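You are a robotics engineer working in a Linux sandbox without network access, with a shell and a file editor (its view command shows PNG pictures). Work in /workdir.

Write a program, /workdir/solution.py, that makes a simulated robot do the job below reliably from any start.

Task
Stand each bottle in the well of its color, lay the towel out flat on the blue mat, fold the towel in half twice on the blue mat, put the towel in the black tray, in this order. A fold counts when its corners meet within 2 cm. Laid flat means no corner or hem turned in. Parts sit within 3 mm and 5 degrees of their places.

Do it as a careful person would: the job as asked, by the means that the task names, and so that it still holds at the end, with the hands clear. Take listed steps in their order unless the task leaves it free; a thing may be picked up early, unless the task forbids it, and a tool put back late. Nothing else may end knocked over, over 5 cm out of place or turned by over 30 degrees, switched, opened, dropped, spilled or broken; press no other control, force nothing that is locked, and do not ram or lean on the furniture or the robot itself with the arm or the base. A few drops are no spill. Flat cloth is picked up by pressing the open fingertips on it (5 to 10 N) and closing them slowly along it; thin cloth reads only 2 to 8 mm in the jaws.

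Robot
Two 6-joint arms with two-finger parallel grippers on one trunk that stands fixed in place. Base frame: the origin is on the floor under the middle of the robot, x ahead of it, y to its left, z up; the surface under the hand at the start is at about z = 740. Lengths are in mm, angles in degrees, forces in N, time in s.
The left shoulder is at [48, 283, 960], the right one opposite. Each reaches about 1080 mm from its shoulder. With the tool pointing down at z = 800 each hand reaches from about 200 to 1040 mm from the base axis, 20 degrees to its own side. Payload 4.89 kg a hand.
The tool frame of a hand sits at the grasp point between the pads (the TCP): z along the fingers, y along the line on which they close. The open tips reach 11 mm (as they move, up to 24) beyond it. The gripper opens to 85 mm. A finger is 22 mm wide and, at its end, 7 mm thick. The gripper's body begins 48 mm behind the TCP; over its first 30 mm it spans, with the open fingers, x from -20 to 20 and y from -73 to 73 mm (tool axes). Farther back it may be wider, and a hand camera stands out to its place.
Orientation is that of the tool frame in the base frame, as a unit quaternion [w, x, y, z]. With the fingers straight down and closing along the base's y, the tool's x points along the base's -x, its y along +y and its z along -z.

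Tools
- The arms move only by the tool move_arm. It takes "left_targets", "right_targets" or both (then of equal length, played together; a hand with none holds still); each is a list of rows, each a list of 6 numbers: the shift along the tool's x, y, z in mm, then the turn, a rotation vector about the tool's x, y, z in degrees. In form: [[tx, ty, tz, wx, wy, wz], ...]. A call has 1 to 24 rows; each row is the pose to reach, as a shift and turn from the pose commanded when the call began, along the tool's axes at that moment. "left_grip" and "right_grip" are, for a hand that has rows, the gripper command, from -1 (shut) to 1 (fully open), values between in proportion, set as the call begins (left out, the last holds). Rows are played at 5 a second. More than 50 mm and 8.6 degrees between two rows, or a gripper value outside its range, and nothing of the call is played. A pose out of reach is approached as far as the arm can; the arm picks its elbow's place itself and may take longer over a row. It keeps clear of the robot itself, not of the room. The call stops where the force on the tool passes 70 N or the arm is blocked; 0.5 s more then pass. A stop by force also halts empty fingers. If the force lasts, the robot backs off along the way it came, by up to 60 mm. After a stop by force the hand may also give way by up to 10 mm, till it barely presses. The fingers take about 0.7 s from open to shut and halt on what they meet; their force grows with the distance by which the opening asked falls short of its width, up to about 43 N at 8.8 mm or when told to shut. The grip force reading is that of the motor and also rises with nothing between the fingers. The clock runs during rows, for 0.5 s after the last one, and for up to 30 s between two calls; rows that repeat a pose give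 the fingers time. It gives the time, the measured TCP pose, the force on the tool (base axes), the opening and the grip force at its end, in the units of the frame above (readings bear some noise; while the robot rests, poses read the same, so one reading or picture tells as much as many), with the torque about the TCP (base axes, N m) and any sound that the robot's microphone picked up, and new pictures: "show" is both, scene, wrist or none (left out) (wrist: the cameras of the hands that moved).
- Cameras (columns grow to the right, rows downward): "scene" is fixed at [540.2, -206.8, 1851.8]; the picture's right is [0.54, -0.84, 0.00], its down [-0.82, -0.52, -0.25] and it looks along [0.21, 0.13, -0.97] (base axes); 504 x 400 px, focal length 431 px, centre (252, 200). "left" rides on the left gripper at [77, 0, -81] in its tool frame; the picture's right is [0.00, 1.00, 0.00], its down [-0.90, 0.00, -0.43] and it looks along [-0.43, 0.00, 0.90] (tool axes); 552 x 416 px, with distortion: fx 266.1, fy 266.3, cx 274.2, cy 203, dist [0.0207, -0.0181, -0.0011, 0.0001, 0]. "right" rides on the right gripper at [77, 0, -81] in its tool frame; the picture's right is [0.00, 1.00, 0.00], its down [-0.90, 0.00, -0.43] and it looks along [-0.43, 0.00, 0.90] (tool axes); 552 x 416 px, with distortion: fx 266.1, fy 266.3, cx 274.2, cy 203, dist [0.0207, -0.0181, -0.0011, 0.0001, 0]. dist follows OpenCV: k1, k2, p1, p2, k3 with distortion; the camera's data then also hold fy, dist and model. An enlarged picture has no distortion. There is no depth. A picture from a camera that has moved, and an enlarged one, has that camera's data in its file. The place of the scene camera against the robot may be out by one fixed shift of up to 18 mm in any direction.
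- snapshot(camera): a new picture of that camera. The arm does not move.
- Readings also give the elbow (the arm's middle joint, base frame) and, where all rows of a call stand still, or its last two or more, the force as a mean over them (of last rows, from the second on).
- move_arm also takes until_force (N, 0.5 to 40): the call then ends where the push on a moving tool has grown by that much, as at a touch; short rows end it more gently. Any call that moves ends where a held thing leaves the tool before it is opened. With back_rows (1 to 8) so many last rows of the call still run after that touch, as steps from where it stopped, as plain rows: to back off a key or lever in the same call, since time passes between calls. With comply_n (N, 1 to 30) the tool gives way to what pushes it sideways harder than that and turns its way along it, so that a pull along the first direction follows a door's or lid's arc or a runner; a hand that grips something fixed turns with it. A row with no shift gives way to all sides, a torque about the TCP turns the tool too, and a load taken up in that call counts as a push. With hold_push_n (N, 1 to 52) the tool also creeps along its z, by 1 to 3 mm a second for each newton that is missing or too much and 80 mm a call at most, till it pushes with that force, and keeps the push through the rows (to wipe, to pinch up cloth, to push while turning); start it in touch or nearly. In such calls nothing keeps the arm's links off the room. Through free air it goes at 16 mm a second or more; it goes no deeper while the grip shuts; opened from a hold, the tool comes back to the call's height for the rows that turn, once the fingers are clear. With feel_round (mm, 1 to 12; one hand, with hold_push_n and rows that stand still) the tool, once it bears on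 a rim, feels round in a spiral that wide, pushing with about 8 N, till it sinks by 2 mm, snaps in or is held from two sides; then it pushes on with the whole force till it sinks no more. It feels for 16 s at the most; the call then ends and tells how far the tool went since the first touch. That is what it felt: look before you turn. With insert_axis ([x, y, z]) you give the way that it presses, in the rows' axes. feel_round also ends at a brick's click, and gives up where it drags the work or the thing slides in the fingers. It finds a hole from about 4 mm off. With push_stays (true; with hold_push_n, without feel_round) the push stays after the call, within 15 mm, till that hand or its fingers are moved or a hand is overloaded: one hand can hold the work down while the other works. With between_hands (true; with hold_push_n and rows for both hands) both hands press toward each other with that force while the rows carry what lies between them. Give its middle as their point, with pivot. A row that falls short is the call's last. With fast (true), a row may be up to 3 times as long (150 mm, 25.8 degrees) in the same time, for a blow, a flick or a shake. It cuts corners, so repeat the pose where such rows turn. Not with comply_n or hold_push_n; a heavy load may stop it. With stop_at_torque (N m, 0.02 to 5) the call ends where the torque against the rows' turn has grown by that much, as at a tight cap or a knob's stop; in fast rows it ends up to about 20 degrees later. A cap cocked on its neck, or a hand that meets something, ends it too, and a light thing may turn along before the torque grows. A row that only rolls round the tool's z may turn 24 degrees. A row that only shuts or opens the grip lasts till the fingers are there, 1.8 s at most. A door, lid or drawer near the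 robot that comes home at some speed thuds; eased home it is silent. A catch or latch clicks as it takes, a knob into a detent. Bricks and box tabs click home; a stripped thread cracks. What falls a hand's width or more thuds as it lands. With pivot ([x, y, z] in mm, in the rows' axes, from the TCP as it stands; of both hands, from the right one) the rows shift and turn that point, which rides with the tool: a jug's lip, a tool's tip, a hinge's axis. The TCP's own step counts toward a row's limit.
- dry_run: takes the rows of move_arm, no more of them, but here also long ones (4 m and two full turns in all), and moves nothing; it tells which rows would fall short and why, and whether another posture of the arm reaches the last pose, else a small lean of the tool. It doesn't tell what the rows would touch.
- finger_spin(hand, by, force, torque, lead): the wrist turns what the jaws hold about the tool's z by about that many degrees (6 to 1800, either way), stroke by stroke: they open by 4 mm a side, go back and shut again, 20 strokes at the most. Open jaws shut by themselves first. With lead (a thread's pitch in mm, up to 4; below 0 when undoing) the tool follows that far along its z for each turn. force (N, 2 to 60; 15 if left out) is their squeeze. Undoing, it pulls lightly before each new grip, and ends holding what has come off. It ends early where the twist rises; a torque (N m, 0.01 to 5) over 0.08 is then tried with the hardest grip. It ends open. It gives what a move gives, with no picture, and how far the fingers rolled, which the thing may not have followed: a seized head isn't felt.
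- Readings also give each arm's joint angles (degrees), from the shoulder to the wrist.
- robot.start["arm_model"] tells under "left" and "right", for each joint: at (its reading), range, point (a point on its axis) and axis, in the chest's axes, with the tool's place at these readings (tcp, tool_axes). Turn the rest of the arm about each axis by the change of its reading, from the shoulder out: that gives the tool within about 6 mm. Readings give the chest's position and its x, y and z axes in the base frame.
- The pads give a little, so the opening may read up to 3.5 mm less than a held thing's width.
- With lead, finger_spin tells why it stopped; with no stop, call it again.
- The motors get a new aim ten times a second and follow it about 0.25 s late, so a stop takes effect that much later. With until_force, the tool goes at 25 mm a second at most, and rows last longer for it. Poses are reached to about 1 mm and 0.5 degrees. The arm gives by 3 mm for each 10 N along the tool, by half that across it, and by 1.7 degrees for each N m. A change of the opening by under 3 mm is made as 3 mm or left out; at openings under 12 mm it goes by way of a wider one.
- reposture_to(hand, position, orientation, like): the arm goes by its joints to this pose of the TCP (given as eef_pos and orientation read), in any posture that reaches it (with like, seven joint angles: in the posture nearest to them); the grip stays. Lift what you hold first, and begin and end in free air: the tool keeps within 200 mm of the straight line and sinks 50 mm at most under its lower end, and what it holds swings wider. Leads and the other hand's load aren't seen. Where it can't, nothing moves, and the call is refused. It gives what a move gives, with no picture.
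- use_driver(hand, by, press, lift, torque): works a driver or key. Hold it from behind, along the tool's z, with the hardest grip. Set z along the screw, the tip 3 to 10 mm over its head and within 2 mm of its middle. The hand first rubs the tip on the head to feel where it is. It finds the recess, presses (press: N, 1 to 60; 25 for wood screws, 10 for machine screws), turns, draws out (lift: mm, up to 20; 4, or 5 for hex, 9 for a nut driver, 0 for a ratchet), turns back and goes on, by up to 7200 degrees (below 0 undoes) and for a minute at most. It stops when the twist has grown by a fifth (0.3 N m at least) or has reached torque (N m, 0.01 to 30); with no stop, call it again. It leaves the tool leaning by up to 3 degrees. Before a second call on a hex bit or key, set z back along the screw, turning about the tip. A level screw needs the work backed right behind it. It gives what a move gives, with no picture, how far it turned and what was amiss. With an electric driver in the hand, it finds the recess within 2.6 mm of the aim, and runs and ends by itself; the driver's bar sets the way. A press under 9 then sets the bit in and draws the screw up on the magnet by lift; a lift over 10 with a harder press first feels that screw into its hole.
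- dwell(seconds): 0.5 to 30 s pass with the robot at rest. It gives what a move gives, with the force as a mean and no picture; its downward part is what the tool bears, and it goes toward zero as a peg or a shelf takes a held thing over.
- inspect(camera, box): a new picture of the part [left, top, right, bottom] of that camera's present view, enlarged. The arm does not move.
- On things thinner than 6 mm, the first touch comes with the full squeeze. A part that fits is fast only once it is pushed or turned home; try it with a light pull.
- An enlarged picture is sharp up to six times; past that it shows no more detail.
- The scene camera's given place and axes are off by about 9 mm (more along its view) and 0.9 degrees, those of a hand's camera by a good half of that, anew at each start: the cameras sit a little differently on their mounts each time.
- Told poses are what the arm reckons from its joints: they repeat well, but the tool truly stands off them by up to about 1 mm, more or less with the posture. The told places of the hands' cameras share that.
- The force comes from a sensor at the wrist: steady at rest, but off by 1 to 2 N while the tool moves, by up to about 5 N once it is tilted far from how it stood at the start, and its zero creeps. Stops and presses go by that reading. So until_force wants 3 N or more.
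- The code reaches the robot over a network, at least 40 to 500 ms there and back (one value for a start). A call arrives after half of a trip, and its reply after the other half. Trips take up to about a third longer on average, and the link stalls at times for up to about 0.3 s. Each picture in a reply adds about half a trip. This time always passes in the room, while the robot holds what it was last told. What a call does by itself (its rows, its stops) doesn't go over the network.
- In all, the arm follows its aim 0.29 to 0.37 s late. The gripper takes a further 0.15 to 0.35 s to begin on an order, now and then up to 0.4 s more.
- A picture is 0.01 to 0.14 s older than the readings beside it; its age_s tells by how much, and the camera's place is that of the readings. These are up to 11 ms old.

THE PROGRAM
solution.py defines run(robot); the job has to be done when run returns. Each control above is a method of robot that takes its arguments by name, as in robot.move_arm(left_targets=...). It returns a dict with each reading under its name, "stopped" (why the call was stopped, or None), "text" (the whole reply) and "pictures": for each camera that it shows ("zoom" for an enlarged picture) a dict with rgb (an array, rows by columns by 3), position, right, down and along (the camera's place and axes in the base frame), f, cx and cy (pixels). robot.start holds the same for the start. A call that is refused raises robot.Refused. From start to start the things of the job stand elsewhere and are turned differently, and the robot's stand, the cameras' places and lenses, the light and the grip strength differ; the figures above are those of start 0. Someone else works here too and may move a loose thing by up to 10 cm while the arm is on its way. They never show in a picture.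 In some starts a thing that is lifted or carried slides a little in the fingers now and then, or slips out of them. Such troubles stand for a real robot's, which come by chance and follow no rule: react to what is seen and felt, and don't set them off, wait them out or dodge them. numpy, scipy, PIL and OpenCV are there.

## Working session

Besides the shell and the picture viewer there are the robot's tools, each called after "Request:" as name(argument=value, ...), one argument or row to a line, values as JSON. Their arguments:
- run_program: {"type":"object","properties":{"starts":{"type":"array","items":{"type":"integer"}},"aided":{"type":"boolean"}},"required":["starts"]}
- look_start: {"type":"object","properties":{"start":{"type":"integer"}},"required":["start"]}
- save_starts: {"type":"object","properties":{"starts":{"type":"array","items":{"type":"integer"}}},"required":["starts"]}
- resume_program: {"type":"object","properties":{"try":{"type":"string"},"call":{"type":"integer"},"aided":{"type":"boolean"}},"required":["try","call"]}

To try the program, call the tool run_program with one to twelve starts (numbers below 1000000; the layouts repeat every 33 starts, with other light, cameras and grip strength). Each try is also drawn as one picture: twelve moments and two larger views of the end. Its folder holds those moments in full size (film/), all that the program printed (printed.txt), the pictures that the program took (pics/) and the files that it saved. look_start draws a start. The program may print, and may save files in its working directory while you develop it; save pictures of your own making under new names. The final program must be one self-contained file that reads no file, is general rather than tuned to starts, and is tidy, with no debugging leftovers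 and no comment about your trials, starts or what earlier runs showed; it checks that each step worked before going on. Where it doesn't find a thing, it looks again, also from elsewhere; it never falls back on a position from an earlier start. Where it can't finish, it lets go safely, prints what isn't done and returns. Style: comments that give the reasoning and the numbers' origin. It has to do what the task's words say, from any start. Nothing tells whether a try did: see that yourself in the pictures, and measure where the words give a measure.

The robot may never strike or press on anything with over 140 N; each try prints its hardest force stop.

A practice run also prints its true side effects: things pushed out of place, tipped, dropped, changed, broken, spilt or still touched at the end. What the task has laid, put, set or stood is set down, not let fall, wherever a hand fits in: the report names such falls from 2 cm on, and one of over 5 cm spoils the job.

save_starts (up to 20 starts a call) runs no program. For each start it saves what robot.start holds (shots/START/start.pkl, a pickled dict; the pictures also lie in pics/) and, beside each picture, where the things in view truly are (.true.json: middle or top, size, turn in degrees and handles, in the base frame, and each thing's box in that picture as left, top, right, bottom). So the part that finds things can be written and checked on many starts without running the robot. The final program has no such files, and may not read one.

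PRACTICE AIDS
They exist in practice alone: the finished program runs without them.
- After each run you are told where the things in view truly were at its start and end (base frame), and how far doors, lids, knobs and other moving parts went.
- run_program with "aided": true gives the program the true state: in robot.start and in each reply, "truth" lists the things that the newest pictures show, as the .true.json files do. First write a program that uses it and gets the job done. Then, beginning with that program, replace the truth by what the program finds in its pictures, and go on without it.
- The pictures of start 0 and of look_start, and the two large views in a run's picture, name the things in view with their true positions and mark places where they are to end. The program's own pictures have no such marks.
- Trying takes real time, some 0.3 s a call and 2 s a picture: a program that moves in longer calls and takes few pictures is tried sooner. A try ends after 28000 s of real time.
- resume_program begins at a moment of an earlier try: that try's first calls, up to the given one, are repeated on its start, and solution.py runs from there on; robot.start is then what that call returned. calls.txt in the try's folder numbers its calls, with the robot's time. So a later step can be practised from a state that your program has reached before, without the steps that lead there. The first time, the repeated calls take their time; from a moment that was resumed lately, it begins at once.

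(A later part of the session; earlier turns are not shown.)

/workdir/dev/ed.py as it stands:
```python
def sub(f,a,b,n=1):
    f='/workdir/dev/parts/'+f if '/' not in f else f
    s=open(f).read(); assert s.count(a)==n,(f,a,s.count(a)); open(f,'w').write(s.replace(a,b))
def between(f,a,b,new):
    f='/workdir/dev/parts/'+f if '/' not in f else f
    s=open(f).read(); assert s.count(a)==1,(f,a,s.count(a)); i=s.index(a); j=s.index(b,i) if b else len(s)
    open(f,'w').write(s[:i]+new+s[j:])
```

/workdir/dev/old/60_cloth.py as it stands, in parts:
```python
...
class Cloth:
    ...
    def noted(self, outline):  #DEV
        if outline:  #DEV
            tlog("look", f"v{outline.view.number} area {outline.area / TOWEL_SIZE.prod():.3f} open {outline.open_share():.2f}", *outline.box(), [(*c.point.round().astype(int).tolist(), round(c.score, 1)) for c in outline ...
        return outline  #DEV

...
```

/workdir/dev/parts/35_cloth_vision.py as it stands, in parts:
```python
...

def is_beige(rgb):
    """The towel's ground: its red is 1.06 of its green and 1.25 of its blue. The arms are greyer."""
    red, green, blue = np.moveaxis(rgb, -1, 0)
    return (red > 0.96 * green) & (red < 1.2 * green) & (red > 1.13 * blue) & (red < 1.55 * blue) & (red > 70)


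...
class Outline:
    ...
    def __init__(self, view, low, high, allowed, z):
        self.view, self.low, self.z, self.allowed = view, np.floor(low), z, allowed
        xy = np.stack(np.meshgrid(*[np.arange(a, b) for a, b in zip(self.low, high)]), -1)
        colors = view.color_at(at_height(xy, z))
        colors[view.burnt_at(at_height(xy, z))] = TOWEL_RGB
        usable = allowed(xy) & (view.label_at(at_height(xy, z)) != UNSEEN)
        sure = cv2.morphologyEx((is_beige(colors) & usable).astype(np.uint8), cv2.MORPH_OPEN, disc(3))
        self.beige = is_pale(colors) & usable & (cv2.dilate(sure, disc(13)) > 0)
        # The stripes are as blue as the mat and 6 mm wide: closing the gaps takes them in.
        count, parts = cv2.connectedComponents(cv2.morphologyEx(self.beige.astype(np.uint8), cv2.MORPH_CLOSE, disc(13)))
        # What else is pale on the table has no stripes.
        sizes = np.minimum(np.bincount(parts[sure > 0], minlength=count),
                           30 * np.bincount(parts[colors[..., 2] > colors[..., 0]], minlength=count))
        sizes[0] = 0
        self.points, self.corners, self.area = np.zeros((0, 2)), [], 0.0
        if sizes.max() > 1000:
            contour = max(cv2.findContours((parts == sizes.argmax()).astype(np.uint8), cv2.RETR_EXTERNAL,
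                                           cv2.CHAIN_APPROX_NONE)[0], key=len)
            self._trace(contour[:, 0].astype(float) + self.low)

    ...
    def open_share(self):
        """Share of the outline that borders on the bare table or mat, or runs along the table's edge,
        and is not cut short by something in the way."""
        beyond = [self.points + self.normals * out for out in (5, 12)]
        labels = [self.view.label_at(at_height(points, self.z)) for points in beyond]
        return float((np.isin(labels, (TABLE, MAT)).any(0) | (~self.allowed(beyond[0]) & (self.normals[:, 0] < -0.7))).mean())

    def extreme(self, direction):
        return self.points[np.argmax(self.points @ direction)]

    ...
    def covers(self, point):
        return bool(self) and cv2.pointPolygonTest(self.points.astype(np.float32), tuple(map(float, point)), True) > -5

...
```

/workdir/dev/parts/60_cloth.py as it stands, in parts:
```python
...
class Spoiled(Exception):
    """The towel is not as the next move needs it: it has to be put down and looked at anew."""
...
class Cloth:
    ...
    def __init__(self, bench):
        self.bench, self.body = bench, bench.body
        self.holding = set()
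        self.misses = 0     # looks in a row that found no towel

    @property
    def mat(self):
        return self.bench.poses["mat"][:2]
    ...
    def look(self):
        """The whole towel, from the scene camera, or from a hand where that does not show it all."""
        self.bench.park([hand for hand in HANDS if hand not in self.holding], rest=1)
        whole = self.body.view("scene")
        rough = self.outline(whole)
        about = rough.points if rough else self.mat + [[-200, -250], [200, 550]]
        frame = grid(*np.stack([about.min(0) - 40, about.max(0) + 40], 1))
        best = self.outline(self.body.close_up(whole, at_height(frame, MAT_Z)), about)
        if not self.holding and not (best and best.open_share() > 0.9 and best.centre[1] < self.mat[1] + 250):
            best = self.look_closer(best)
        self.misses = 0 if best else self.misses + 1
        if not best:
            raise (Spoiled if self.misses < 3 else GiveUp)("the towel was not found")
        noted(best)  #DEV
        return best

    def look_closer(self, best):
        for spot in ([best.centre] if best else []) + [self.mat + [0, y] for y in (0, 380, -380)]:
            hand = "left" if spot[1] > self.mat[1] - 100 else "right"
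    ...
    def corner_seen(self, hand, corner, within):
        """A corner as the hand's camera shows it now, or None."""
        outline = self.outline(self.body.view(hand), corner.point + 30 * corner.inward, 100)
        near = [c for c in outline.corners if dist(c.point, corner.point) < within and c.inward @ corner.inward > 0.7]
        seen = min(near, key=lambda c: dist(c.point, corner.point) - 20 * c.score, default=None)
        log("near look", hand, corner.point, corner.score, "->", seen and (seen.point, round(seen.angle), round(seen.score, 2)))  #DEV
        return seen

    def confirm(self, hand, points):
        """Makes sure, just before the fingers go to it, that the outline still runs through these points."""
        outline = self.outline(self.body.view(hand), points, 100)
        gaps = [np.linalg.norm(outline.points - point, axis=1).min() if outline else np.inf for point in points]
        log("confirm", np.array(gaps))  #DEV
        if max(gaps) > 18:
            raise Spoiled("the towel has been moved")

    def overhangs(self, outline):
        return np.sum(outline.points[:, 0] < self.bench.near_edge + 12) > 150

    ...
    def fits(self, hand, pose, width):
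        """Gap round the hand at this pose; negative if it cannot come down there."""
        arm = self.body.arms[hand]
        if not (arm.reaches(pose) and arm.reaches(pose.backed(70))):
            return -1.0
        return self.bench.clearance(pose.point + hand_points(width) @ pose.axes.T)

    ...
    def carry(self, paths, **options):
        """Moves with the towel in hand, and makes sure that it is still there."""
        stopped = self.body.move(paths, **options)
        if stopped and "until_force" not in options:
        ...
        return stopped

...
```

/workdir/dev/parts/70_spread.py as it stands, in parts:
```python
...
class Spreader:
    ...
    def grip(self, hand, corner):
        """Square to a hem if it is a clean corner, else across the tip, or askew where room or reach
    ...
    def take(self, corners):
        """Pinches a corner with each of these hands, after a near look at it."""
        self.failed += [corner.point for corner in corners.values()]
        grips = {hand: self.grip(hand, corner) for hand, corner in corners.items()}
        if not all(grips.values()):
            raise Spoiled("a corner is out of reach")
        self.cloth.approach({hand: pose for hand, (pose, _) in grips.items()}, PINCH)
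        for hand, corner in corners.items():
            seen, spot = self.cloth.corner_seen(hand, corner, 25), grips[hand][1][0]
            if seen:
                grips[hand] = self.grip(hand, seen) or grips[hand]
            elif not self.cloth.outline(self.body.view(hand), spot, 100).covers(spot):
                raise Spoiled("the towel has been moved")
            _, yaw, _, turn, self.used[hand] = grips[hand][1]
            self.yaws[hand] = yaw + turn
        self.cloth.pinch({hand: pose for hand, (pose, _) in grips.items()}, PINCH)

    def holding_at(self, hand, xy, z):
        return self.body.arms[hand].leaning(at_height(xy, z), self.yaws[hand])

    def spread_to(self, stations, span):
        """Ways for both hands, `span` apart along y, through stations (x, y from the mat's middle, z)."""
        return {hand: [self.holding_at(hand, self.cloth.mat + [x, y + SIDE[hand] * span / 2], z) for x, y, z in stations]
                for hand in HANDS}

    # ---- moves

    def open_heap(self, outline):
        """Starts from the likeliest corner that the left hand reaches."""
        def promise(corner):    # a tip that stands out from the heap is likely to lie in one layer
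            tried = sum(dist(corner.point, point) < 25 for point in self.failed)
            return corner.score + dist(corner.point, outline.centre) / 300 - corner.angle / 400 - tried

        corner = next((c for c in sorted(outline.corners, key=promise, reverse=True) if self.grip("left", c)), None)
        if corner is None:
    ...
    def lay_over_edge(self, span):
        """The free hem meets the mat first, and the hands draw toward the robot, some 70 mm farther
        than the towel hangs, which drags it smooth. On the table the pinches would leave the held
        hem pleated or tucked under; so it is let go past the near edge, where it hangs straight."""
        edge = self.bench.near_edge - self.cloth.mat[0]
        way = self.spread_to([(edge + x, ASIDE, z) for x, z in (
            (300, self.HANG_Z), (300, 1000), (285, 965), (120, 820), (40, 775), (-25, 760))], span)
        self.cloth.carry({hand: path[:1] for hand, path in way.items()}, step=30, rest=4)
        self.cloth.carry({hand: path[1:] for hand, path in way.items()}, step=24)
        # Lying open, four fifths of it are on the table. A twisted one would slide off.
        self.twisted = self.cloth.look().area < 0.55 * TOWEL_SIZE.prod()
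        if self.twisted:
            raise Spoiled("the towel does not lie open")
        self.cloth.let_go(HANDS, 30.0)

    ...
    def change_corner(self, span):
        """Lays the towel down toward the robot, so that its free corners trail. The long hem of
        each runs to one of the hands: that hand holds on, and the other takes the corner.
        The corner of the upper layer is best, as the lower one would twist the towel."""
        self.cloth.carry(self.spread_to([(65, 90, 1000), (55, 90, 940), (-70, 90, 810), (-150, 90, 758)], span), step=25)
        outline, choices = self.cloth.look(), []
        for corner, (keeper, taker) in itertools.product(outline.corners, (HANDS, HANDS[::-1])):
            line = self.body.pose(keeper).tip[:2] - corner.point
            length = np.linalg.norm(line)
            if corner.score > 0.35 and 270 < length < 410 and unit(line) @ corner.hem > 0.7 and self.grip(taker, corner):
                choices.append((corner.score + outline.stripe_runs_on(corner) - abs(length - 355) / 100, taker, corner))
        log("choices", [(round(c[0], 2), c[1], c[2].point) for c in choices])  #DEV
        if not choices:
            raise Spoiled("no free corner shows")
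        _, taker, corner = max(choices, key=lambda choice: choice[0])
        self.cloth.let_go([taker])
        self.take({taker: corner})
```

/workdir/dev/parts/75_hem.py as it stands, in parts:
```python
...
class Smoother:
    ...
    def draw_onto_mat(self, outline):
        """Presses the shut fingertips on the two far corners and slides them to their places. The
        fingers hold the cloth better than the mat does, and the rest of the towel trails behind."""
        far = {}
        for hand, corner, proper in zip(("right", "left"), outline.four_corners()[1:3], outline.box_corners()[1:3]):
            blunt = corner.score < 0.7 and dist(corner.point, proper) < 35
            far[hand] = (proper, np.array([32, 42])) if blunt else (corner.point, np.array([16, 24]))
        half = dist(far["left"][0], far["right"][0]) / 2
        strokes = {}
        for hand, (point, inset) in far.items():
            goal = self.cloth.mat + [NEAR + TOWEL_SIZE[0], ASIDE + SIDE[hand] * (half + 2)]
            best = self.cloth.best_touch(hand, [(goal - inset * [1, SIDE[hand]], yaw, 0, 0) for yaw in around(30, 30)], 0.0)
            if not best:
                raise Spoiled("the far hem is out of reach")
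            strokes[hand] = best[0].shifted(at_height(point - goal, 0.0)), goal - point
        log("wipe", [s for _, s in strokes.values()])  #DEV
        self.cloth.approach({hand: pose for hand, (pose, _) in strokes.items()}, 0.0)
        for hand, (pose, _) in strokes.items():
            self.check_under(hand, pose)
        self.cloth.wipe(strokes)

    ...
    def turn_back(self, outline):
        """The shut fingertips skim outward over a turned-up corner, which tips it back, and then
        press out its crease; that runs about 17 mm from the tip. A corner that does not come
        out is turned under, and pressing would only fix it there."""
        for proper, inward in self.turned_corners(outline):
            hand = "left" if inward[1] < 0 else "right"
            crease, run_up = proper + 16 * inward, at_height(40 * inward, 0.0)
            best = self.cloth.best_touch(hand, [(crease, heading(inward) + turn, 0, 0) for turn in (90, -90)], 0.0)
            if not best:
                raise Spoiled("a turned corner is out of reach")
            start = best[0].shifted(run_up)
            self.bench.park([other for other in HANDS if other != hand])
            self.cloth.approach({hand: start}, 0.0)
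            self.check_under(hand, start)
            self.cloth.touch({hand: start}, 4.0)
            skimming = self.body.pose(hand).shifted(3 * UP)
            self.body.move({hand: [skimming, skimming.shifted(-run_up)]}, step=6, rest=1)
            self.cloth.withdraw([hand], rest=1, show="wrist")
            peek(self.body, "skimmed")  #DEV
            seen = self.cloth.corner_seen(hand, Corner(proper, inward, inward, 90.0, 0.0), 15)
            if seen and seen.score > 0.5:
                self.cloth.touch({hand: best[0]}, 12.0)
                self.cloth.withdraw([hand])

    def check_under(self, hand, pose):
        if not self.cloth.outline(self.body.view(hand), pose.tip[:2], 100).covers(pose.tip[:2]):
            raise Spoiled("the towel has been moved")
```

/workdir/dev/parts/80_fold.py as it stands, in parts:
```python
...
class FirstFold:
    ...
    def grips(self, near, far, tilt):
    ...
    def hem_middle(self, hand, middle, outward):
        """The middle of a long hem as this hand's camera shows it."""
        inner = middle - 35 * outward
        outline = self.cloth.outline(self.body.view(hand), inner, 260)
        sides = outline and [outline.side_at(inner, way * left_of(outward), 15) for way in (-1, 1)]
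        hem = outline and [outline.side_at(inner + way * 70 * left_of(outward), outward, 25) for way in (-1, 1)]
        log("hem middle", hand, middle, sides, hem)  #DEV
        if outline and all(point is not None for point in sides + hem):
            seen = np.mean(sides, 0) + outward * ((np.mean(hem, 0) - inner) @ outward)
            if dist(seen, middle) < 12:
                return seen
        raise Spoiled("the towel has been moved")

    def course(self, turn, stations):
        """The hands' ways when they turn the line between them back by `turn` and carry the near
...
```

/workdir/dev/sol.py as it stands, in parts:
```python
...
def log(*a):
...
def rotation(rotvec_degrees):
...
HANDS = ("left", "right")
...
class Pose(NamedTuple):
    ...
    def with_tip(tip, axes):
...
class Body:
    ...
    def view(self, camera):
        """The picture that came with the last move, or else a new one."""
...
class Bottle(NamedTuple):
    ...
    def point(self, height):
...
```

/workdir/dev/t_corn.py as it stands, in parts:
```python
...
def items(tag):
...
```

View /workdir/pics/m.png

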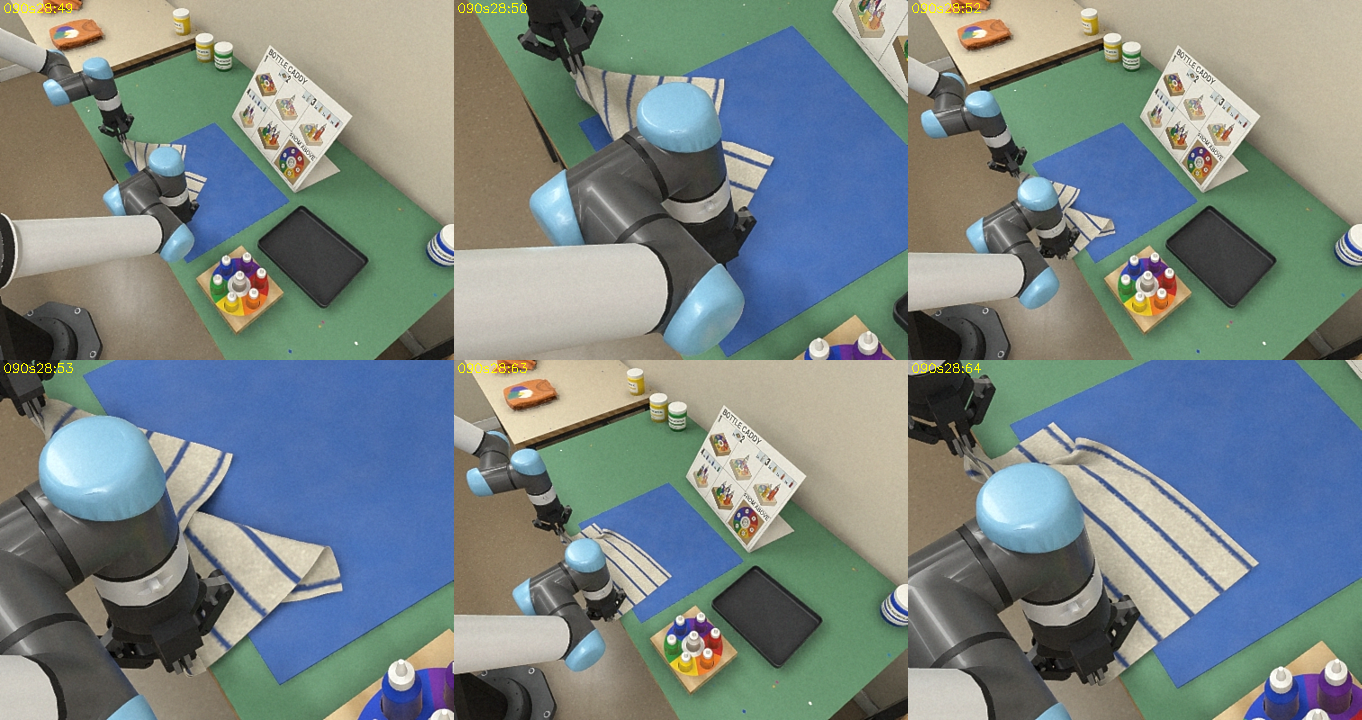

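```bash
cd /workdir/dev; cp -r parts old/parts090 2>/dev/null || (mkdir -p old; cp -r parts old/parts090); cat > /tmp/e1.py <<'E'
import sys; sys.path.insert(0,'/workdir/dev')
from ed import *
sub('35_cloth_vision.py','''def is_beige(rgb):
    """The towel's ground: its red is 1.06 of its green and 1.25 of its blue. The arms are greyer."""
    red, green, blue = np.moveaxis(rgb, -1, 0)
    return (red > 0.96 * green) & (red < 1.2 * green) & (red > 1.13 * blue) & (red < 1.55 * blue) & (red > 70)
''','''def is_beige(rgb, camera):
    """The towel's ground: its red is 1.06 of its green and 1.25 of its blue. The arms, which the scene
    camera sees, are greyer; but so is the towel from near by in bright light, down to 1.09."""
    red, green, blue = np.moveaxis(rgb, -1, 0)
    least = 1.13 if camera == "scene" else 1.05
    return (red > 0.96 * green) & (red < 1.2 * green) & (red > least * blue) & (red < 1.55 * blue) & (red > 70)
''')
sub('35_cloth_vision.py','is_beige(colors) & usable','is_beige(colors, view.camera) & usable')
sub('35_cloth_vision.py','''    def extreme(self, direction):''','''    def gap(self, point):
        """Distance of a point from the outline."""
        return np.linalg.norm(self.points - point, axis=1).min() if self else np.inf

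    def extreme(self, direction):''')
sub('60_cloth.py','''        self.misses = 0     # looks in a row that found no towel
''','''        self.misses = 0     # looks in a row that found no towel
        self.last = None    # what the last one found
        self.unmoved = False
''')
sub('60_cloth.py','''        noted(best)  #DEV
        return best
''','''        noted(best)  #DEV
        self.unmoved = bool(self.last) and max(self.last.gap(point) for point in best.points[::20]) < 8
        self.last = best
        return best
''')
between('60_cloth.py','    def confirm(self, hand, points):','    def overhangs','''    def doubt(self):
        """A hand's camera does not show the towel where it was. That calls for a new look at the
        whole of it; but if the last such look found it unmoved, that is trusted."""
        log("doubt", self.unmoved)  #DEV
        if not self.unmoved:
            raise Spoiled("the towel has been moved")

    def confirm(self, hand, points):
        """Makes sure, just before the fingers go to it, that the outline still runs through these points."""
        outline = self.outline(self.body.view(hand), points, 100)
        log("confirm", np.array([outline.gap(point) for point in points]))  #DEV
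        if max(outline.gap(point) for point in points) > 18:
            self.doubt()

    def confirm_under(self, hand, point):
        if not self.outline(self.body.view(hand), point[:2], 100).covers(point[:2]):
            self.doubt()

''')
sub('70_spread.py','''            seen, spot = self.cloth.corner_seen(hand, corner, 25), grips[hand][1][0]
            if seen:
                grips[hand] = self.grip(hand, seen) or grips[hand]
            elif not self.cloth.outline(self.body.view(hand), spot, 100).covers(spot):
                raise Spoiled("the towel has been moved")
''','''            seen = self.cloth.corner_seen(hand, corner, 25)
            if seen:
                grips[hand] = self.grip(hand, seen) or grips[hand]
            else:
                self.cloth.confirm_under(hand, grips[hand][1][0])
''')
sub('75_hem.py','''            self.check_under(hand, pose)
''','''            self.cloth.confirm_under(hand, pose.tip)
''')
sub('75_hem.py','self.check_under(hand, start)','self.cloth.confirm_under(hand, start.tip)')
between('75_hem.py','\n    def check_under',None,'')
sub('80_fold.py','''                return seen
        raise Spoiled("the towel has been moved")
''','''                return seen
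        self.cloth.doubt()
        return middle
''')
sub('70_spread.py','''    # ---- moves
''','''    def look_past_hands(self, enough):
        """Looks at the towel that both hands hold down. A wrist may hide it from the scene camera:
        if less than `enough` of the outline is open, they swing back about the fingertips for another look."""
        outline = self.cloth.look()
        if outline.open_share() < enough:
            held, swung = {hand: self.body.pose(hand) for hand in HANDS}, {}
            for hand, pose in held.items():
                options = [Pose.with_tip(pose.tip, rotation([0, -lean, 0]) @ pose.axes) for lean in (40, 30, 20)]
                swung[hand] = next((option for option in options if self.cloth.fits(hand, option, 5.0) > 10), pose)
            self.cloth.carry(swung, rest=1)
            outline = max(outline, self.cloth.look(), key=lambda seen: seen.area)
            self.cloth.carry(held, rest=1)
        return outline

    # ---- moves
''')
sub('70_spread.py','self.twisted = self.cloth.look().area <','self.twisted = self.look_past_hands(0.85).area <')
sub('70_spread.py','outline, choices = self.cloth.look(), []','outline, choices = self.look_past_hands(0.65), []')
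E
python3 /tmp/e1.py; tail -5 parts/75_hem.py; grep -n "green" ../runs/090_start30/log.txt | cut -c1-230 | head -24; cat vv.py; ls
```

```text
            peek(self.body, "skimmed")  #DEV
            seen = self.cloth.corner_seen(hand, Corner(proper, inward, inward, 90.0, 0.0), 15)
            if seen and seen.score > 0.5:
                self.cloth.touch({hand: best[0]}, 12.0)
                self.cloth.withdraw([hand])
28:bottle green Bottle(color=9, foot=array([684.7, -17.6, 742. ]), axis=array([0., 0., 1.])) 0.9999999999999999
82:stands green 0.0
96:bottle green Bottle(color=9, foot=array([685.4, -17.1, 742. ]), axis=array([0., 0., 1.])) 0.9999999999999999
166:== bottle green 1
183:stands green 0.0
193:bottle green Bottle(color=9, foot=array([ 658.2, -214.6,  757. ]), axis=array([ 0., -1.,  0.])) 0.6338461538461537
194:== bottle green 2
200:== bottle green 3
211:stands green 0.0
221:bottle green Bottle(color=9, foot=array([ 658.1, -214.6,  757. ]), axis=array([ 0., -1.,  0.])) 0.6510769230769231
222:== bottle green 4
228:== bottle green 5
239:stands green 0.0
249:bottle green Bottle(color=9, foot=array([ 658.2, -214.6,  757. ]), axis=array([ 0., -1.,  0.])) 0.6510769230769231
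250:== bottle green 6
256:== bottle green 7
267:stands green 0.0
277:bottle green Bottle(color=9, foot=array([ 658.1, -214.6,  757. ]), axis=array([ 0., -1.,  0.])) 0.643076923076923
278:== bottle green 8
284:== bottle green 9
295:stands green 0.0
305:bottle green Bottle(color=9, foot=array([ 658.1, -214.7,  757. ]), axis=array([ 0., -1.,  0.])) 0.6510769230769231
306:== bottle green 10
312:== bottle green 11
import pickle,glob,json,numpy as np,cv2
import build; exec(build.source(True))
LOGFILE=None
from dbg import tile
def load(f):
    d=pickle.load(open(f,'rb')); v=View(d['camera'],d['picture'],d['fix'],d['gain']); v.state=d['state']; return v
def pose_of(v,h=None):
    h=h or v.camera; w,x,y,z=v.state[h+'_orientation']
    return Pose(np.array(v.state[h+'_eef_pos'],float),Rotation.from_quat([x,y,z,w]).as_matrix())
def pic(png,fix):
    import json
    d=json.load(open(png[:-4]+'.json')); d['rgb']=cv2.imread(png)[...,::-1]
    return View('x',d,fix)
def ortho(v,x0,x1,y0,y1,cell=1.0,z=744.):
    xs=np.arange(x1,x0,-cell); ys=np.arange(y1,y0,-cell)
    return v.color_at(at_height(np.stack(np.meshgrid(xs,ys,indexing='ij'),-1),z))
def draw(o,low,high,true=None,cell=1.5,text=None):
    im=np.clip(ortho(o.view,low[0],high[0],low[1],high[1],cell,o.z),0,255).astype(np.uint8).copy()
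    px=lambda p:(int(round((high[1]-p[1])/cell)),int(round((high[0]-p[0])/cell)))
    for p in o.points[::4]: cv2.circle(im,px(p),0,(255,255,255),-1)
    for c in o.corners:
        col=(255,0,0) if c.score>0.5 else (255,200,0)
        cv2.line(im,px(c.point),px(c.point+25*c.inward),col,1); 
        if c.score>0.3: cv2.line(im,px(c.point),px(c.point+40*c.hem),(255,0,255),1)
        cv2.putText(im,f'{c.score:.1f}',tuple(np.add(px(c.point-16*c.inward),(-10,4))),0,0.4,col,1)
    if true is not None:
        for p in true: cv2.circle(im,px(p),3,(0,255,255),1)
    if text: cv2.putText(im,text,(3,12),0,0.42,(255,255,255),1)
    return im
__pycache__
bseq.py
build.py
cal.pkl
cc.py
ch.py
claims
col.py
col2.py
crop.py
dbg.py
dr.py
ed.py
f1.py
f1s.py
f2.py
fake.py
fl.py
gather.py
land_stats.py
last.sh
lg.sh
lgc.py
lib0.py
log.txt
mk.sh
mont.py
names.py
old
parts
pinches.py
q.py
r1.py
r2.py
r3.py
r4.py
r5.py
r_all.py
r_bottles.py
r_f1.py
r_fold2.py
r_land.py
r_pin.py
r_tray_cross.py
raw.py
rect.py
seq.py
show.sh
sol.py
ss.py
st.py
su.py
sw.py
sw2.py
sw3.py
sw4.py
t2.py
t3.py
t4.py
t_cal.py
t_col.py
t_corn.py
t_fake.py
t_out.py
tl.sh
top.py
tp.py
tw.py
tw2.py
tw3.py
tw4.py
variants.json
views.py
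vv.py
xp.py
```

```bash
cd /workdir/dev; sed -n 166,200p ../runs/090_start30/log.txt | cut -c1-250; cat ../runs/090_start30/printed.txt | tail -5; ls ../runs/090_start30 | grep -v "^v[0-9]"; cat fake.py | head -70; cat xp.py | head -40
```

```text
== bottle green 1
plan ('right', np.int64(20), np.int64(0), 'well')
  [#66 188.2s/219] R[684.7 -17.2 894.6] e[0.2 0.2 0.6] F[0.  0.  1.3] w52.0 {'right_grip': 0.22} 
  view 38 right
seen Bottle(color=9, foot=array([684.6, -18.2, 742. ]), axis=array([0., 0., 1.])) 0.9999999999999999 
  [#67 190.3s/220] R[684.8 -18.  813.8] e[ 0.2  0.2 -0.2] F[0.7 0.3 0.9] w52.0  
  [#68 191.6s/221] R[684.8 -18.  814. ] e[0.  0.  0.2] F[0.7 0.4 1.4] w33.2 {'right_grip': -0.69} 
  [#69 194.5s/225] R[ 650.3 -337.8  970.7] e[ 1.9 19.7 86.7] F[0.3 0.6 0.3] w13.2  ['heard: thud', 'stopped in row 12 (right hand): the held thing left the tool; the commanded pose is now th']
  [#70 197.8s/229] R[ 746.  -384.5 1010. ] e[-0.3 -0.3  0. ] F[-0.3  0.1  0.6] w85.2 {'right_grip': 1.0} 
  view 39 right
caddy [ 696.8 -383.8  -88.7] 184 0.9833333333333333 
stands white 1.0
stands yellow 1.0
stands orange 1.0
stands red 1.0
stands purple 1.0
stands blue 1.0
stands green 0.0
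  [#71 200.9s/232] R[ 470.  -518.9  999.3] e[ 0.   1.1 -0.7] F[1.1 0.6 0.7] w85.2  
  view 40 scene
  view 41 scene
  [#73 204.8s/239] L[ 704.7  225.1 1060.7] e[-0.3 -0.2  0.7] F[-0.5 -0.3 -0.6] w85.2 R[ 796.8 -217.2 1059.8] e[ 1.8 -2.5 -0.2] F[0.7 0.  0.7] w85.2 {'left_grip': 1.0, 'right_grip': 1.0} 
  view 42 left
  view 43 right
  [#74 207.4s/243] L[ 794.1  125.  1060.4] e[-0.9 -0.3  0.4] F[-0.4 -0.3 -0.6] w85.2 R[ 705.2 -314.4 1060.1] e[0.2 0.3 0.1] F[0.8 0.6 0.6] w85.2 {'left_grip': 1.0, 'right_grip': 1.0} 
  view 44 left
  view 45 right
bottle green Bottle(color=9, foot=array([ 658.2, -214.6,  757. ]), axis=array([ 0., -1.,  0.])) 0.6338461538461537
== bottle green 2
plan ('right', np.int64(180), np.int64(-30), 'turn')
  [#75 211.4s/246] L[ 470.3  520.  1000.4] e[0.3 0.  0.4] F[-0.2 -0.9  0. ] w85.2  
  [#76 213.8s/249] R[ 679.9 -264.9  900.7] e[ 0.  -0.3  0.7] F[0.5 0.4 0.8] w85.2 {'right_grip': 1.0} 
  view 46 right
seen Bottle(color=9, foot=array([ 657. , -231.6,  757. ]), axis=array([ 0.2, -1. ,  0. ])) 0.9999999999999999 
== bottle green 3
Not done: stand the green bottle in its well
bench.pkl
calls.txt
film
film.png
log.txt
pics
printed.txt
solution.py
# kinematic stand-in for catching python errors and checking reach; draws the towel as flat polygons
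from vv import *
import vv
D=pickle.load(open('/workdir/runs/008_start0/bench.pkl','rb'))
S0=pickle.load(open('/workdir/shots/0/start.pkl','rb'))
class Fake:
    class Refused(Exception): pass
    def __init__(s,mat):
        s.start={k:v for k,v in S0.items() if k!='pictures'}; s.st=dict(s.start); s.st['text']=''; s.mat=np.array(mat,float); s.shape=None; s.spans=[434,324]; s.n=0; s.bad=[]
        s.arms={h:Arm(h,S0) for h in HANDS}; s.on_open=None; s.track=[]
    def pose(s,h):
        w,x,y,z=s.st[h+'_orientation']; return Pose(np.array(s.st[h+'_eef_pos'],float),Rotation.from_quat([x,y,z,w]).as_matrix())
    def render(s,cam,box=None):
        if cam=='scene':
            p=dict(S0['pictures']['scene']); H,W=400,504
            if box is not None:
                k=W/(box[2]-box[0]); p.update(f=p['f']*k,cx=(p['cx']-box[0])*k,cy=(p['cy']-box[1])*k)
        else:
            P_=s.pose(cam); H,W=416,552
            p=dict(position=P_.point+P_.axes@CAMERA_IN_TOOL,right=P_.axes@[0,1,0],down=P_.axes@unit([-.9,0,-.43]),along=P_.axes@unit([-.43,0,.9]),f=266.,cx=276.,cy=208.)
        u,v=np.meshgrid(np.arange(W)+.5,np.arange(H)+.5)
        r=((u-p['cx'])/p['f'])[...,None]*np.array(p['right'])+((v-p['cy'])/p['f'])[...,None]*np.array(p['down'])+np.array(p['along'])
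        o=np.array(p['position']); xy=(o+r*((744-o[2])/np.minimum(r[...,2],-1e-3))[...,None])[...,:2]
        im=np.zeros((H,W,3),np.uint8); im[:]=(96,132,96)
        im[(np.abs(xy-s.mat)<np.array(MAT_SIZE)/2).all(-1)]=(60,90,150)
        for pose,lo,hi in s.shape:
            q=local(xy,pose); m=((q>lo)&(q<hi)).all(-1)
            im[m]=(175,165,140); im[m&(np.abs(wrap(q[...,0],45))<3)]=(50,70,130)
        p['rgb']=im; return p
    def snapshot(s,camera): return dict(pictures={camera:s.render(camera)})
    def inspect(s,camera,box): return dict(pictures={'zoom':s.render(camera,box)})
    def move_arm(s,**k):
        s.n+=1; st=dict(s.st); st['stopped']=None; st['pictures']={}
        hands=[h for h in HANDS if h+'_targets' in k]; o={h:s.pose(h) for h in hands}; last={h:np.zeros(6) for h in hands}
        assert len({len(k[h+'_targets']) for h in hands})==1
        for i in range(len(k[hands[0]+'_targets'])):
            now={}
            for h in hands:
                r=np.array(k[h+'_targets'][i]); 
                ang=np.linalg.norm(rotvec(rotation(last[h][3:]).T@rotation(r[3:])))
                if dist(r[:3],last[h][:3])>50 or ang>8.6: s.bad.append(('row',s.n,h,dist(r[:3],last[h][:3]),ang))
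                last[h]=r; p=now[h]=Pose(o[h].point+o[h].axes@r[:3],o[h].axes@rotation(r[3:]))
                if not s.arms[h].reaches(p,0): s.bad.append(('reach',s.n,h,p.point.round(),np.round(s.arms[h].posture(p))))
                s.track.append((s.n,h,p,st[h+'_width']))
            if 'until_force' in k and len(hands)==2 and dist(now['left'].tip,now['right'].tip)>s.spans[0]:
                st['stopped']='force'; s.spans=s.spans[1:]+s.spans[:1]; break
        for h in hands:
            p=now[h]; st[h+'_eef_pos']=p.point.tolist(); x,y,z,w=Rotation.from_matrix(p.axes).as_quat(); st[h+'_orientation']=[w,x,y,z]
            st[h+'_force']=(-k.get('hold_push_n',0)*p.axes[:,2]).tolist()
            if h+'_grip' in k: st[h+'_width']=max(2.0,(k[h+'_grip']+1)/2*85)
        s.st=st
        if k.get('show'): st['pictures']={c:s.render(c) for c in (hands if k['show']=='wrist' else ['scene'])}
        return st
def setup(mat,caddy=(-117,-309,5),tray=(113,-409,10)):
    f=Fake(mat); body=Body(f); bench=Bench(body); m=np.array([*mat,0.])
    bench.poses=dict(mat=m,caddy=m+caddy,tray=m+tray); bench.near_edge=mat[0]-208
    bench.bottles={c:bench.at_home(c) for c in COLOR_NAMES}
    return f,body,bench
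def report(f,bench,name):
    cl=min((bench.clearance(p.point+hand_points(w)@p.axes.T),n,h) for n,h,p,w in f.track) if f.track else None
    print('  ',name,'calls',f.n,'clear',cl and (round(cl[0]),cl[1],cl[2]),'BAD' if f.bad else '',f.bad[:2],len(f.bad)); f.bad=[]; f.track=[]
# helpers for experiments (appended after the dev build)
def resume(robot, folder, calls=0):
    robot = Spy(robot); _CALLS[0] = calls
    d = _pickle.load(open(f"/workdir/runs/{folder}/bench.pkl", "rb"))
    robot.start.setdefault("arm_model", d["arm_model"])
    body = Body(robot); bench = Bench(body)
    body.fixes = d["fixes"]; bench.poses = d["poses"]; bench.bottles = {c: Bottle(*b) for c, b in d["bottles"].items()}
    bench.near_edge = d.get("near_edge", bench.poses["mat"][0] - 208)
    dump_bench(bench)
    return body, bench

P = lambda *p: np.array(p, float)
import os
def claim(n):
    for k in range(n):
        try:
            os.close(os.open(f"/workdir/dev/claims/{k}", os.O_CREAT | os.O_EXCL)); return k
        except FileExistsError: pass
    return 0

def true_corners():
    return np.array([t for t in _TRUTH[0] if t["name"] == "towel"][0]["own_corners"], float)

def snap(body, hand, note=""):
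    v = body._view(hand, body.robot.snapshot(camera=hand)["pictures"][hand]); tlog(note, f"v{v.number}"); return v
```

```bash
cd /workdir/dev; python3 raw.py x 3 0.85 090s30:39 090s30:41 090s30:43 090s30:45 090s30:46 090s30:44; sed -n 200,230p ../runs/090_start30/log.txt | cut -c1-200 | grep -v stands; grep -h -A1 "held thing left" ../runs/0{8,9}*_start*/log.txt | grep -c "held thing"; for d in ../runs/0{7,8,9}*_start*; do awk '/== bottles done/{exit} {print}' $d/log.txt 2>/dev/null | grep -A40 "held thing left" | grep "^bottle .*axis=array(\[[^]]*0\. *\]))" | head -2 | sed "s|^|$(basename $d) |"; done | cut -c1-170
```

```text
== bottle green 3
plan None
  [#77 216.5s/252] R[ 746.6 -383.9 1009.8] e[-0.2 -0.1 -0.2] F[0.2 0.4 0.7] w85.2 {'right_grip': 1.0} 
  view 47 right
caddy [ 696.8 -383.6  -88.7] 184 0.9833333333333333 
  [#78 219.6s/255] R[ 469.1 -518.3  999.6] e[-0.9  1.7 -0.4] F[0.9 0.9 0.9] w85.2  
  view 48 scene
  view 49 scene
  [#80 223.5s/259] L[ 705.7  226.2 1060.9] e[0.7 0.9 0.9] F[-0.8 -0.5 -0.3] w85.2 R[ 794.1 -214.4 1061.4] e[-0.9  0.3  1.4] F[0.6 0.1 0.4] w85.2 {'left_grip': 1.0, 'right_grip': 1.0} 
  view 50 left
  view 51 right
  [#81 226.1s/262] L[ 794.8  125.2 1060.3] e[-0.2 -0.1  0.3] F[-0.6 -0.4 -0.2] w85.2 R[ 705.7 -314.9 1059.4] e[ 0.7 -0.2 -0.6] F[0.5 0.3 0. ] w85.2 {'left_grip': 1.0, 'right_grip': 1.0} 
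  view 52 left
  view 53 right
bottle green Bottle(color=9, foot=array([ 658.1, -214.6,  757. ]), axis=array([ 0., -1.,  0.])) 0.6510769230769231
== bottle green 4
plan ('right', np.int64(180), np.int64(-30), 'turn')
  [#82 230.1s/265] L[ 470.9  521.2 1000.6] e[0.9 1.2 0.6] F[-0.4 -1.1 -0.6] w85.2  
  [#83 232.6s/268] R[ 679.6 -264.7  900.2] e[-0.3 -0.1  0.2] F[0.3 0.4 0.7] w85.2 {'right_grip': 1.0} 
  view 54 right
seen Bottle(color=9, foot=array([ 657.2, -231.5,  757. ]), axis=array([ 0.2, -1. ,  0. ])) 0.9999999999999999 
== bottle green 5
plan None
  [#84 235.2s/270] R[ 746.3 -383.8 1009.9] e[-0.5 -0.2 -0.1] F[ 0.4 -0.2  0.4] w85.2 {'right_grip': 1.0} 
50
082_start8 bottle yellow Bottle(color=8, foot=array([807.1,  -7.7, 759. ]), axis=array([-0.4,  0.9,  0. ])) 0.9999999999999999
090_start21 bottle red Bottle(color=6, foot=array([827.6, -44.7, 759. ]), axis=array([ 0.4, -0.9,  0. ])) 0.9549999999999998
090_start30 bottle green Bottle(color=9, foot=array([ 658.2, -214.6,  757. ]), axis=array([ 0., -1.,  0.])) 0.6338461538461537
```

View /workdir/pics/m.png

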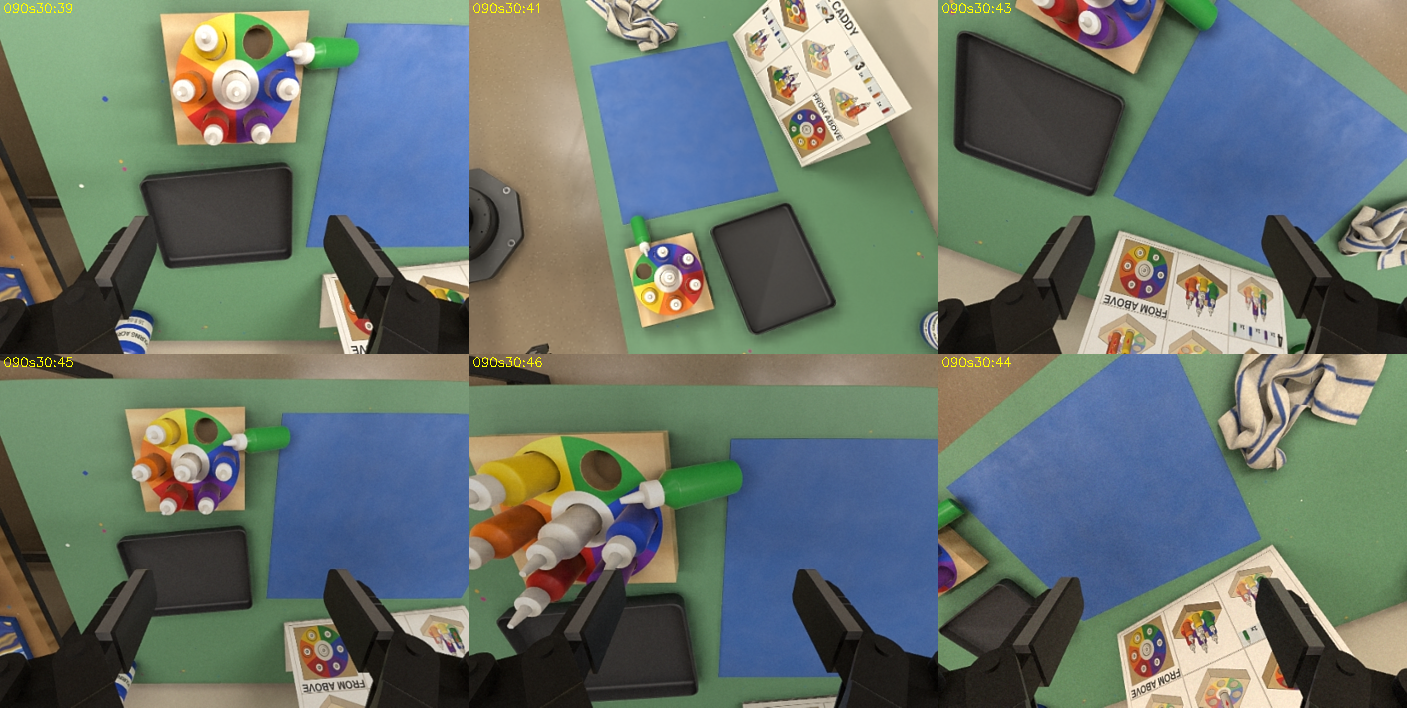

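```bash
cd /workdir/runs; for d in 0*_start*; do [ -f $d/log.txt ] && awk '/^== /{exit} /^bottle /{print}' $d/log.txt | grep -v "array(\[0., 0., 1.\])" | sed "s|^|$d |"; done | cut -c1-170 | tail -30; echo; for d in 0[89]*_start*; do [ -f $d/log.txt ] && awk '/^== /{exit} /^bottle /{print $NF}' $d/log.txt; done | sort -n | head -12 | tr '\n' ' '; cat /workdir/dev/build.py
```

```text
089_start17 bottle white Bottle(color=5, foot=array([887.5, -97. , 759. ]), axis=array([ 0.7, -0.7,  0. ])) 0.8548076923076924

0.5117333333333333 0.556 0.6008 0.64 0.64 0.6516666666666666 0.6546666666666665 0.6706666666666666 0.6783999999999999 0.6983999999999999 0.7167333333333332 0.722 import glob,sys,re
def source(dev):
    s=''
    for f in sorted(glob.glob('/workdir/dev/parts/*.py')):
        t=open(f).read()
        if '_dev' in f and not dev: continue
        s+=t.rstrip('\n')+'\n\n\n'
    if not dev: s=''.join(l for l in s.splitlines(True) if '#DEV' not in l)
    s=re.sub(r'\n{4,}','\n\n\n',s)
    return s.rstrip('\n')+'\n'
if __name__=='__main__':
    mode=sys.argv[1]
    s=source(mode!='final')
    if len(sys.argv)>2: s+='\n\n'+open(sys.argv[2]).read()
    compile(s,'solution.py','exec')
    open('/workdir/solution.py','w').write(s); open('/workdir/dev/sol.py','w').write(source(True))
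```

```bash
cd /workdir/runs; grep -n "white" -A6 089_start17/log.txt | grep -v "^.*stands" | cut -c1-200 | sed -n 1,40p; for d in 0[89]*_start*; do [ -f $d/log.txt ] && awk -v d=$d '/^== /{exit} /^bottle /{if ($NF<0.75) print d, $2, $NF}' $d/log.txt; done
```

```text
22:bottle white Bottle(color=5, foot=array([887.5, -97. , 759. ]), axis=array([ 0.7, -0.7,  0. ])) 0.8548076923076924
23-bottle yellow Bottle(color=8, foot=array([ 726.4, -100.3,  742. ]), axis=array([0., 0., 1.])) 0.9999999999999999
24-bottle orange Bottle(color=7, foot=array([ 738.2, -172. ,  742. ]), axis=array([0., 0., 1.])) 0.8864
25-bottle red Bottle(color=6, foot=array([ 843.7, -162.9,  742. ]), axis=array([0., 0., 1.])) 0.985
26-bottle purple Bottle(color=11, foot=array([913.,   8., 742.]), axis=array([0., 0., 1.])) 0.9111999999999999
27-bottle blue Bottle(color=10, foot=array([845.5, -31.5, 742. ]), axis=array([0., 0., 1.])) 0.9279999999999999
28-bottle green Bottle(color=9, foot=array([707.9,  14.8, 742. ]), axis=array([0., 0., 1.])) 0.94
29:== bottle white 1
30-plan None
31-  [#6 32.4s/54] L[ 471.3  520.7 1001.4] e[1.3 0.7 1.4] F[ 0.5 -0.4  0. ] w85.2  
32-  [#7 36.6s/59] R[ 745.1 -391.4 1010.5] e[0.2 0.5 0.5] F[-0.2  0.   0.1] w85.2 {'right_grip': 1.0} 
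33-  view 12 right
34-caddy [ 694.7 -391.9  -22.8] 191 1.0 ([695.0, -392.0, 758.0], -23.0, 0)
--
51:bottle white Bottle(color=5, foot=array([ 915.7, -126.3,  742. ]), axis=array([0., 0., 1.])) 0.9774999999999999
52-bottle yellow Bottle(color=8, foot=array([726.5, -97.7, 742. ]), axis=array([0., 0., 1.])) 0.98
53-bottle orange Bottle(color=7, foot=array([ 737.9, -173.2,  742. ]), axis=array([0., 0., 1.])) 0.7005333333333332
54-bottle red Bottle(color=6, foot=array([ 843.9, -161. ,  742. ]), axis=array([0., 0., 1.])) 0.9249999999999999
55-bottle purple Bottle(color=11, foot=array([912.6,   8.5, 742. ]), axis=array([0., 0., 1.])) 0.98
56-bottle blue Bottle(color=10, foot=array([844.8, -30.7, 742. ]), axis=array([0., 0., 1.])) 0.9999999999999999
57-bottle green Bottle(color=9, foot=array([707.9,  14.8, 742. ]), axis=array([0., 0., 1.])) 0.98
58:== bottle white 2
59-plan ('right', np.int64(0), np.int64(15), 'well')
60-  [#12 54.9s/81] L[471.5 520.4 999.9] e[ 1.5  0.4 -0.1] F[ 0.7 -0.2 -0.1] w85.2  
61-  [#13 59.2s/86] R[ 903.  -125.9  891.7] e[-1.   0.4 -0.8] F[-0.3 -0.2  0.8] w52.4 {'right_grip': 0.22} 
62-  view 19 right
63-seen Bottle(color=5, foot=array([ 915.6, -126.4,  742. ]), axis=array([0., 0., 1.])) 0.9999999999999999 ([915.0, -127.0, 798.0], 56.0, 0)
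64-  [#14 61.9s/88] R[ 915.3 -126.3  813.7] e[-0.3  0.1 -0.3] F[-0.7 -0.6  0.9] w52.4  
--
76-== bottle yellow 1
77-plan ('right', np.int64(40), np.int64(0), 'well')
78-  [#21 82.4s/116] R[726.3 -97.7 895. ] e[-0.2 -0.   1. ] F[0.2 0.  0.1] w52.4 {'right_grip': 0.22} 
79-  view 22 right
80-seen Bottle(color=8, foot=array([726.2, -98.3, 742. ]), axis=array([0., 0., 1.])) 0.9999999999999999 ([726.0, -99.0, 798.0], 71.0, 0)
81-  [#22 85.1s/118] R[725.8 -98.2 813.6] e[-0.4  0.1 -0.4] F[ 0.4 -0.3  0.5] w52.4  
--
--
082_start11 red 0.7167333333333332
082_start6 blue 0.6008
089_start10 orange 0.6546666666666665
089_start14 yellow 0.6983999999999999
089_start9 red 0.556
090_start20 purple 0.7271999999999998
090_start22 green 0.6706666666666666
090_start23 yellow 0.6516666666666666
090_start23 purple 0.64
090_start24 yellow 0.7479999999999999
090_start25 yellow 0.64
090_start26 orange 0.722
090_start31 white 0.6783999999999999
090_start31 orange 0.5117333333333333
```

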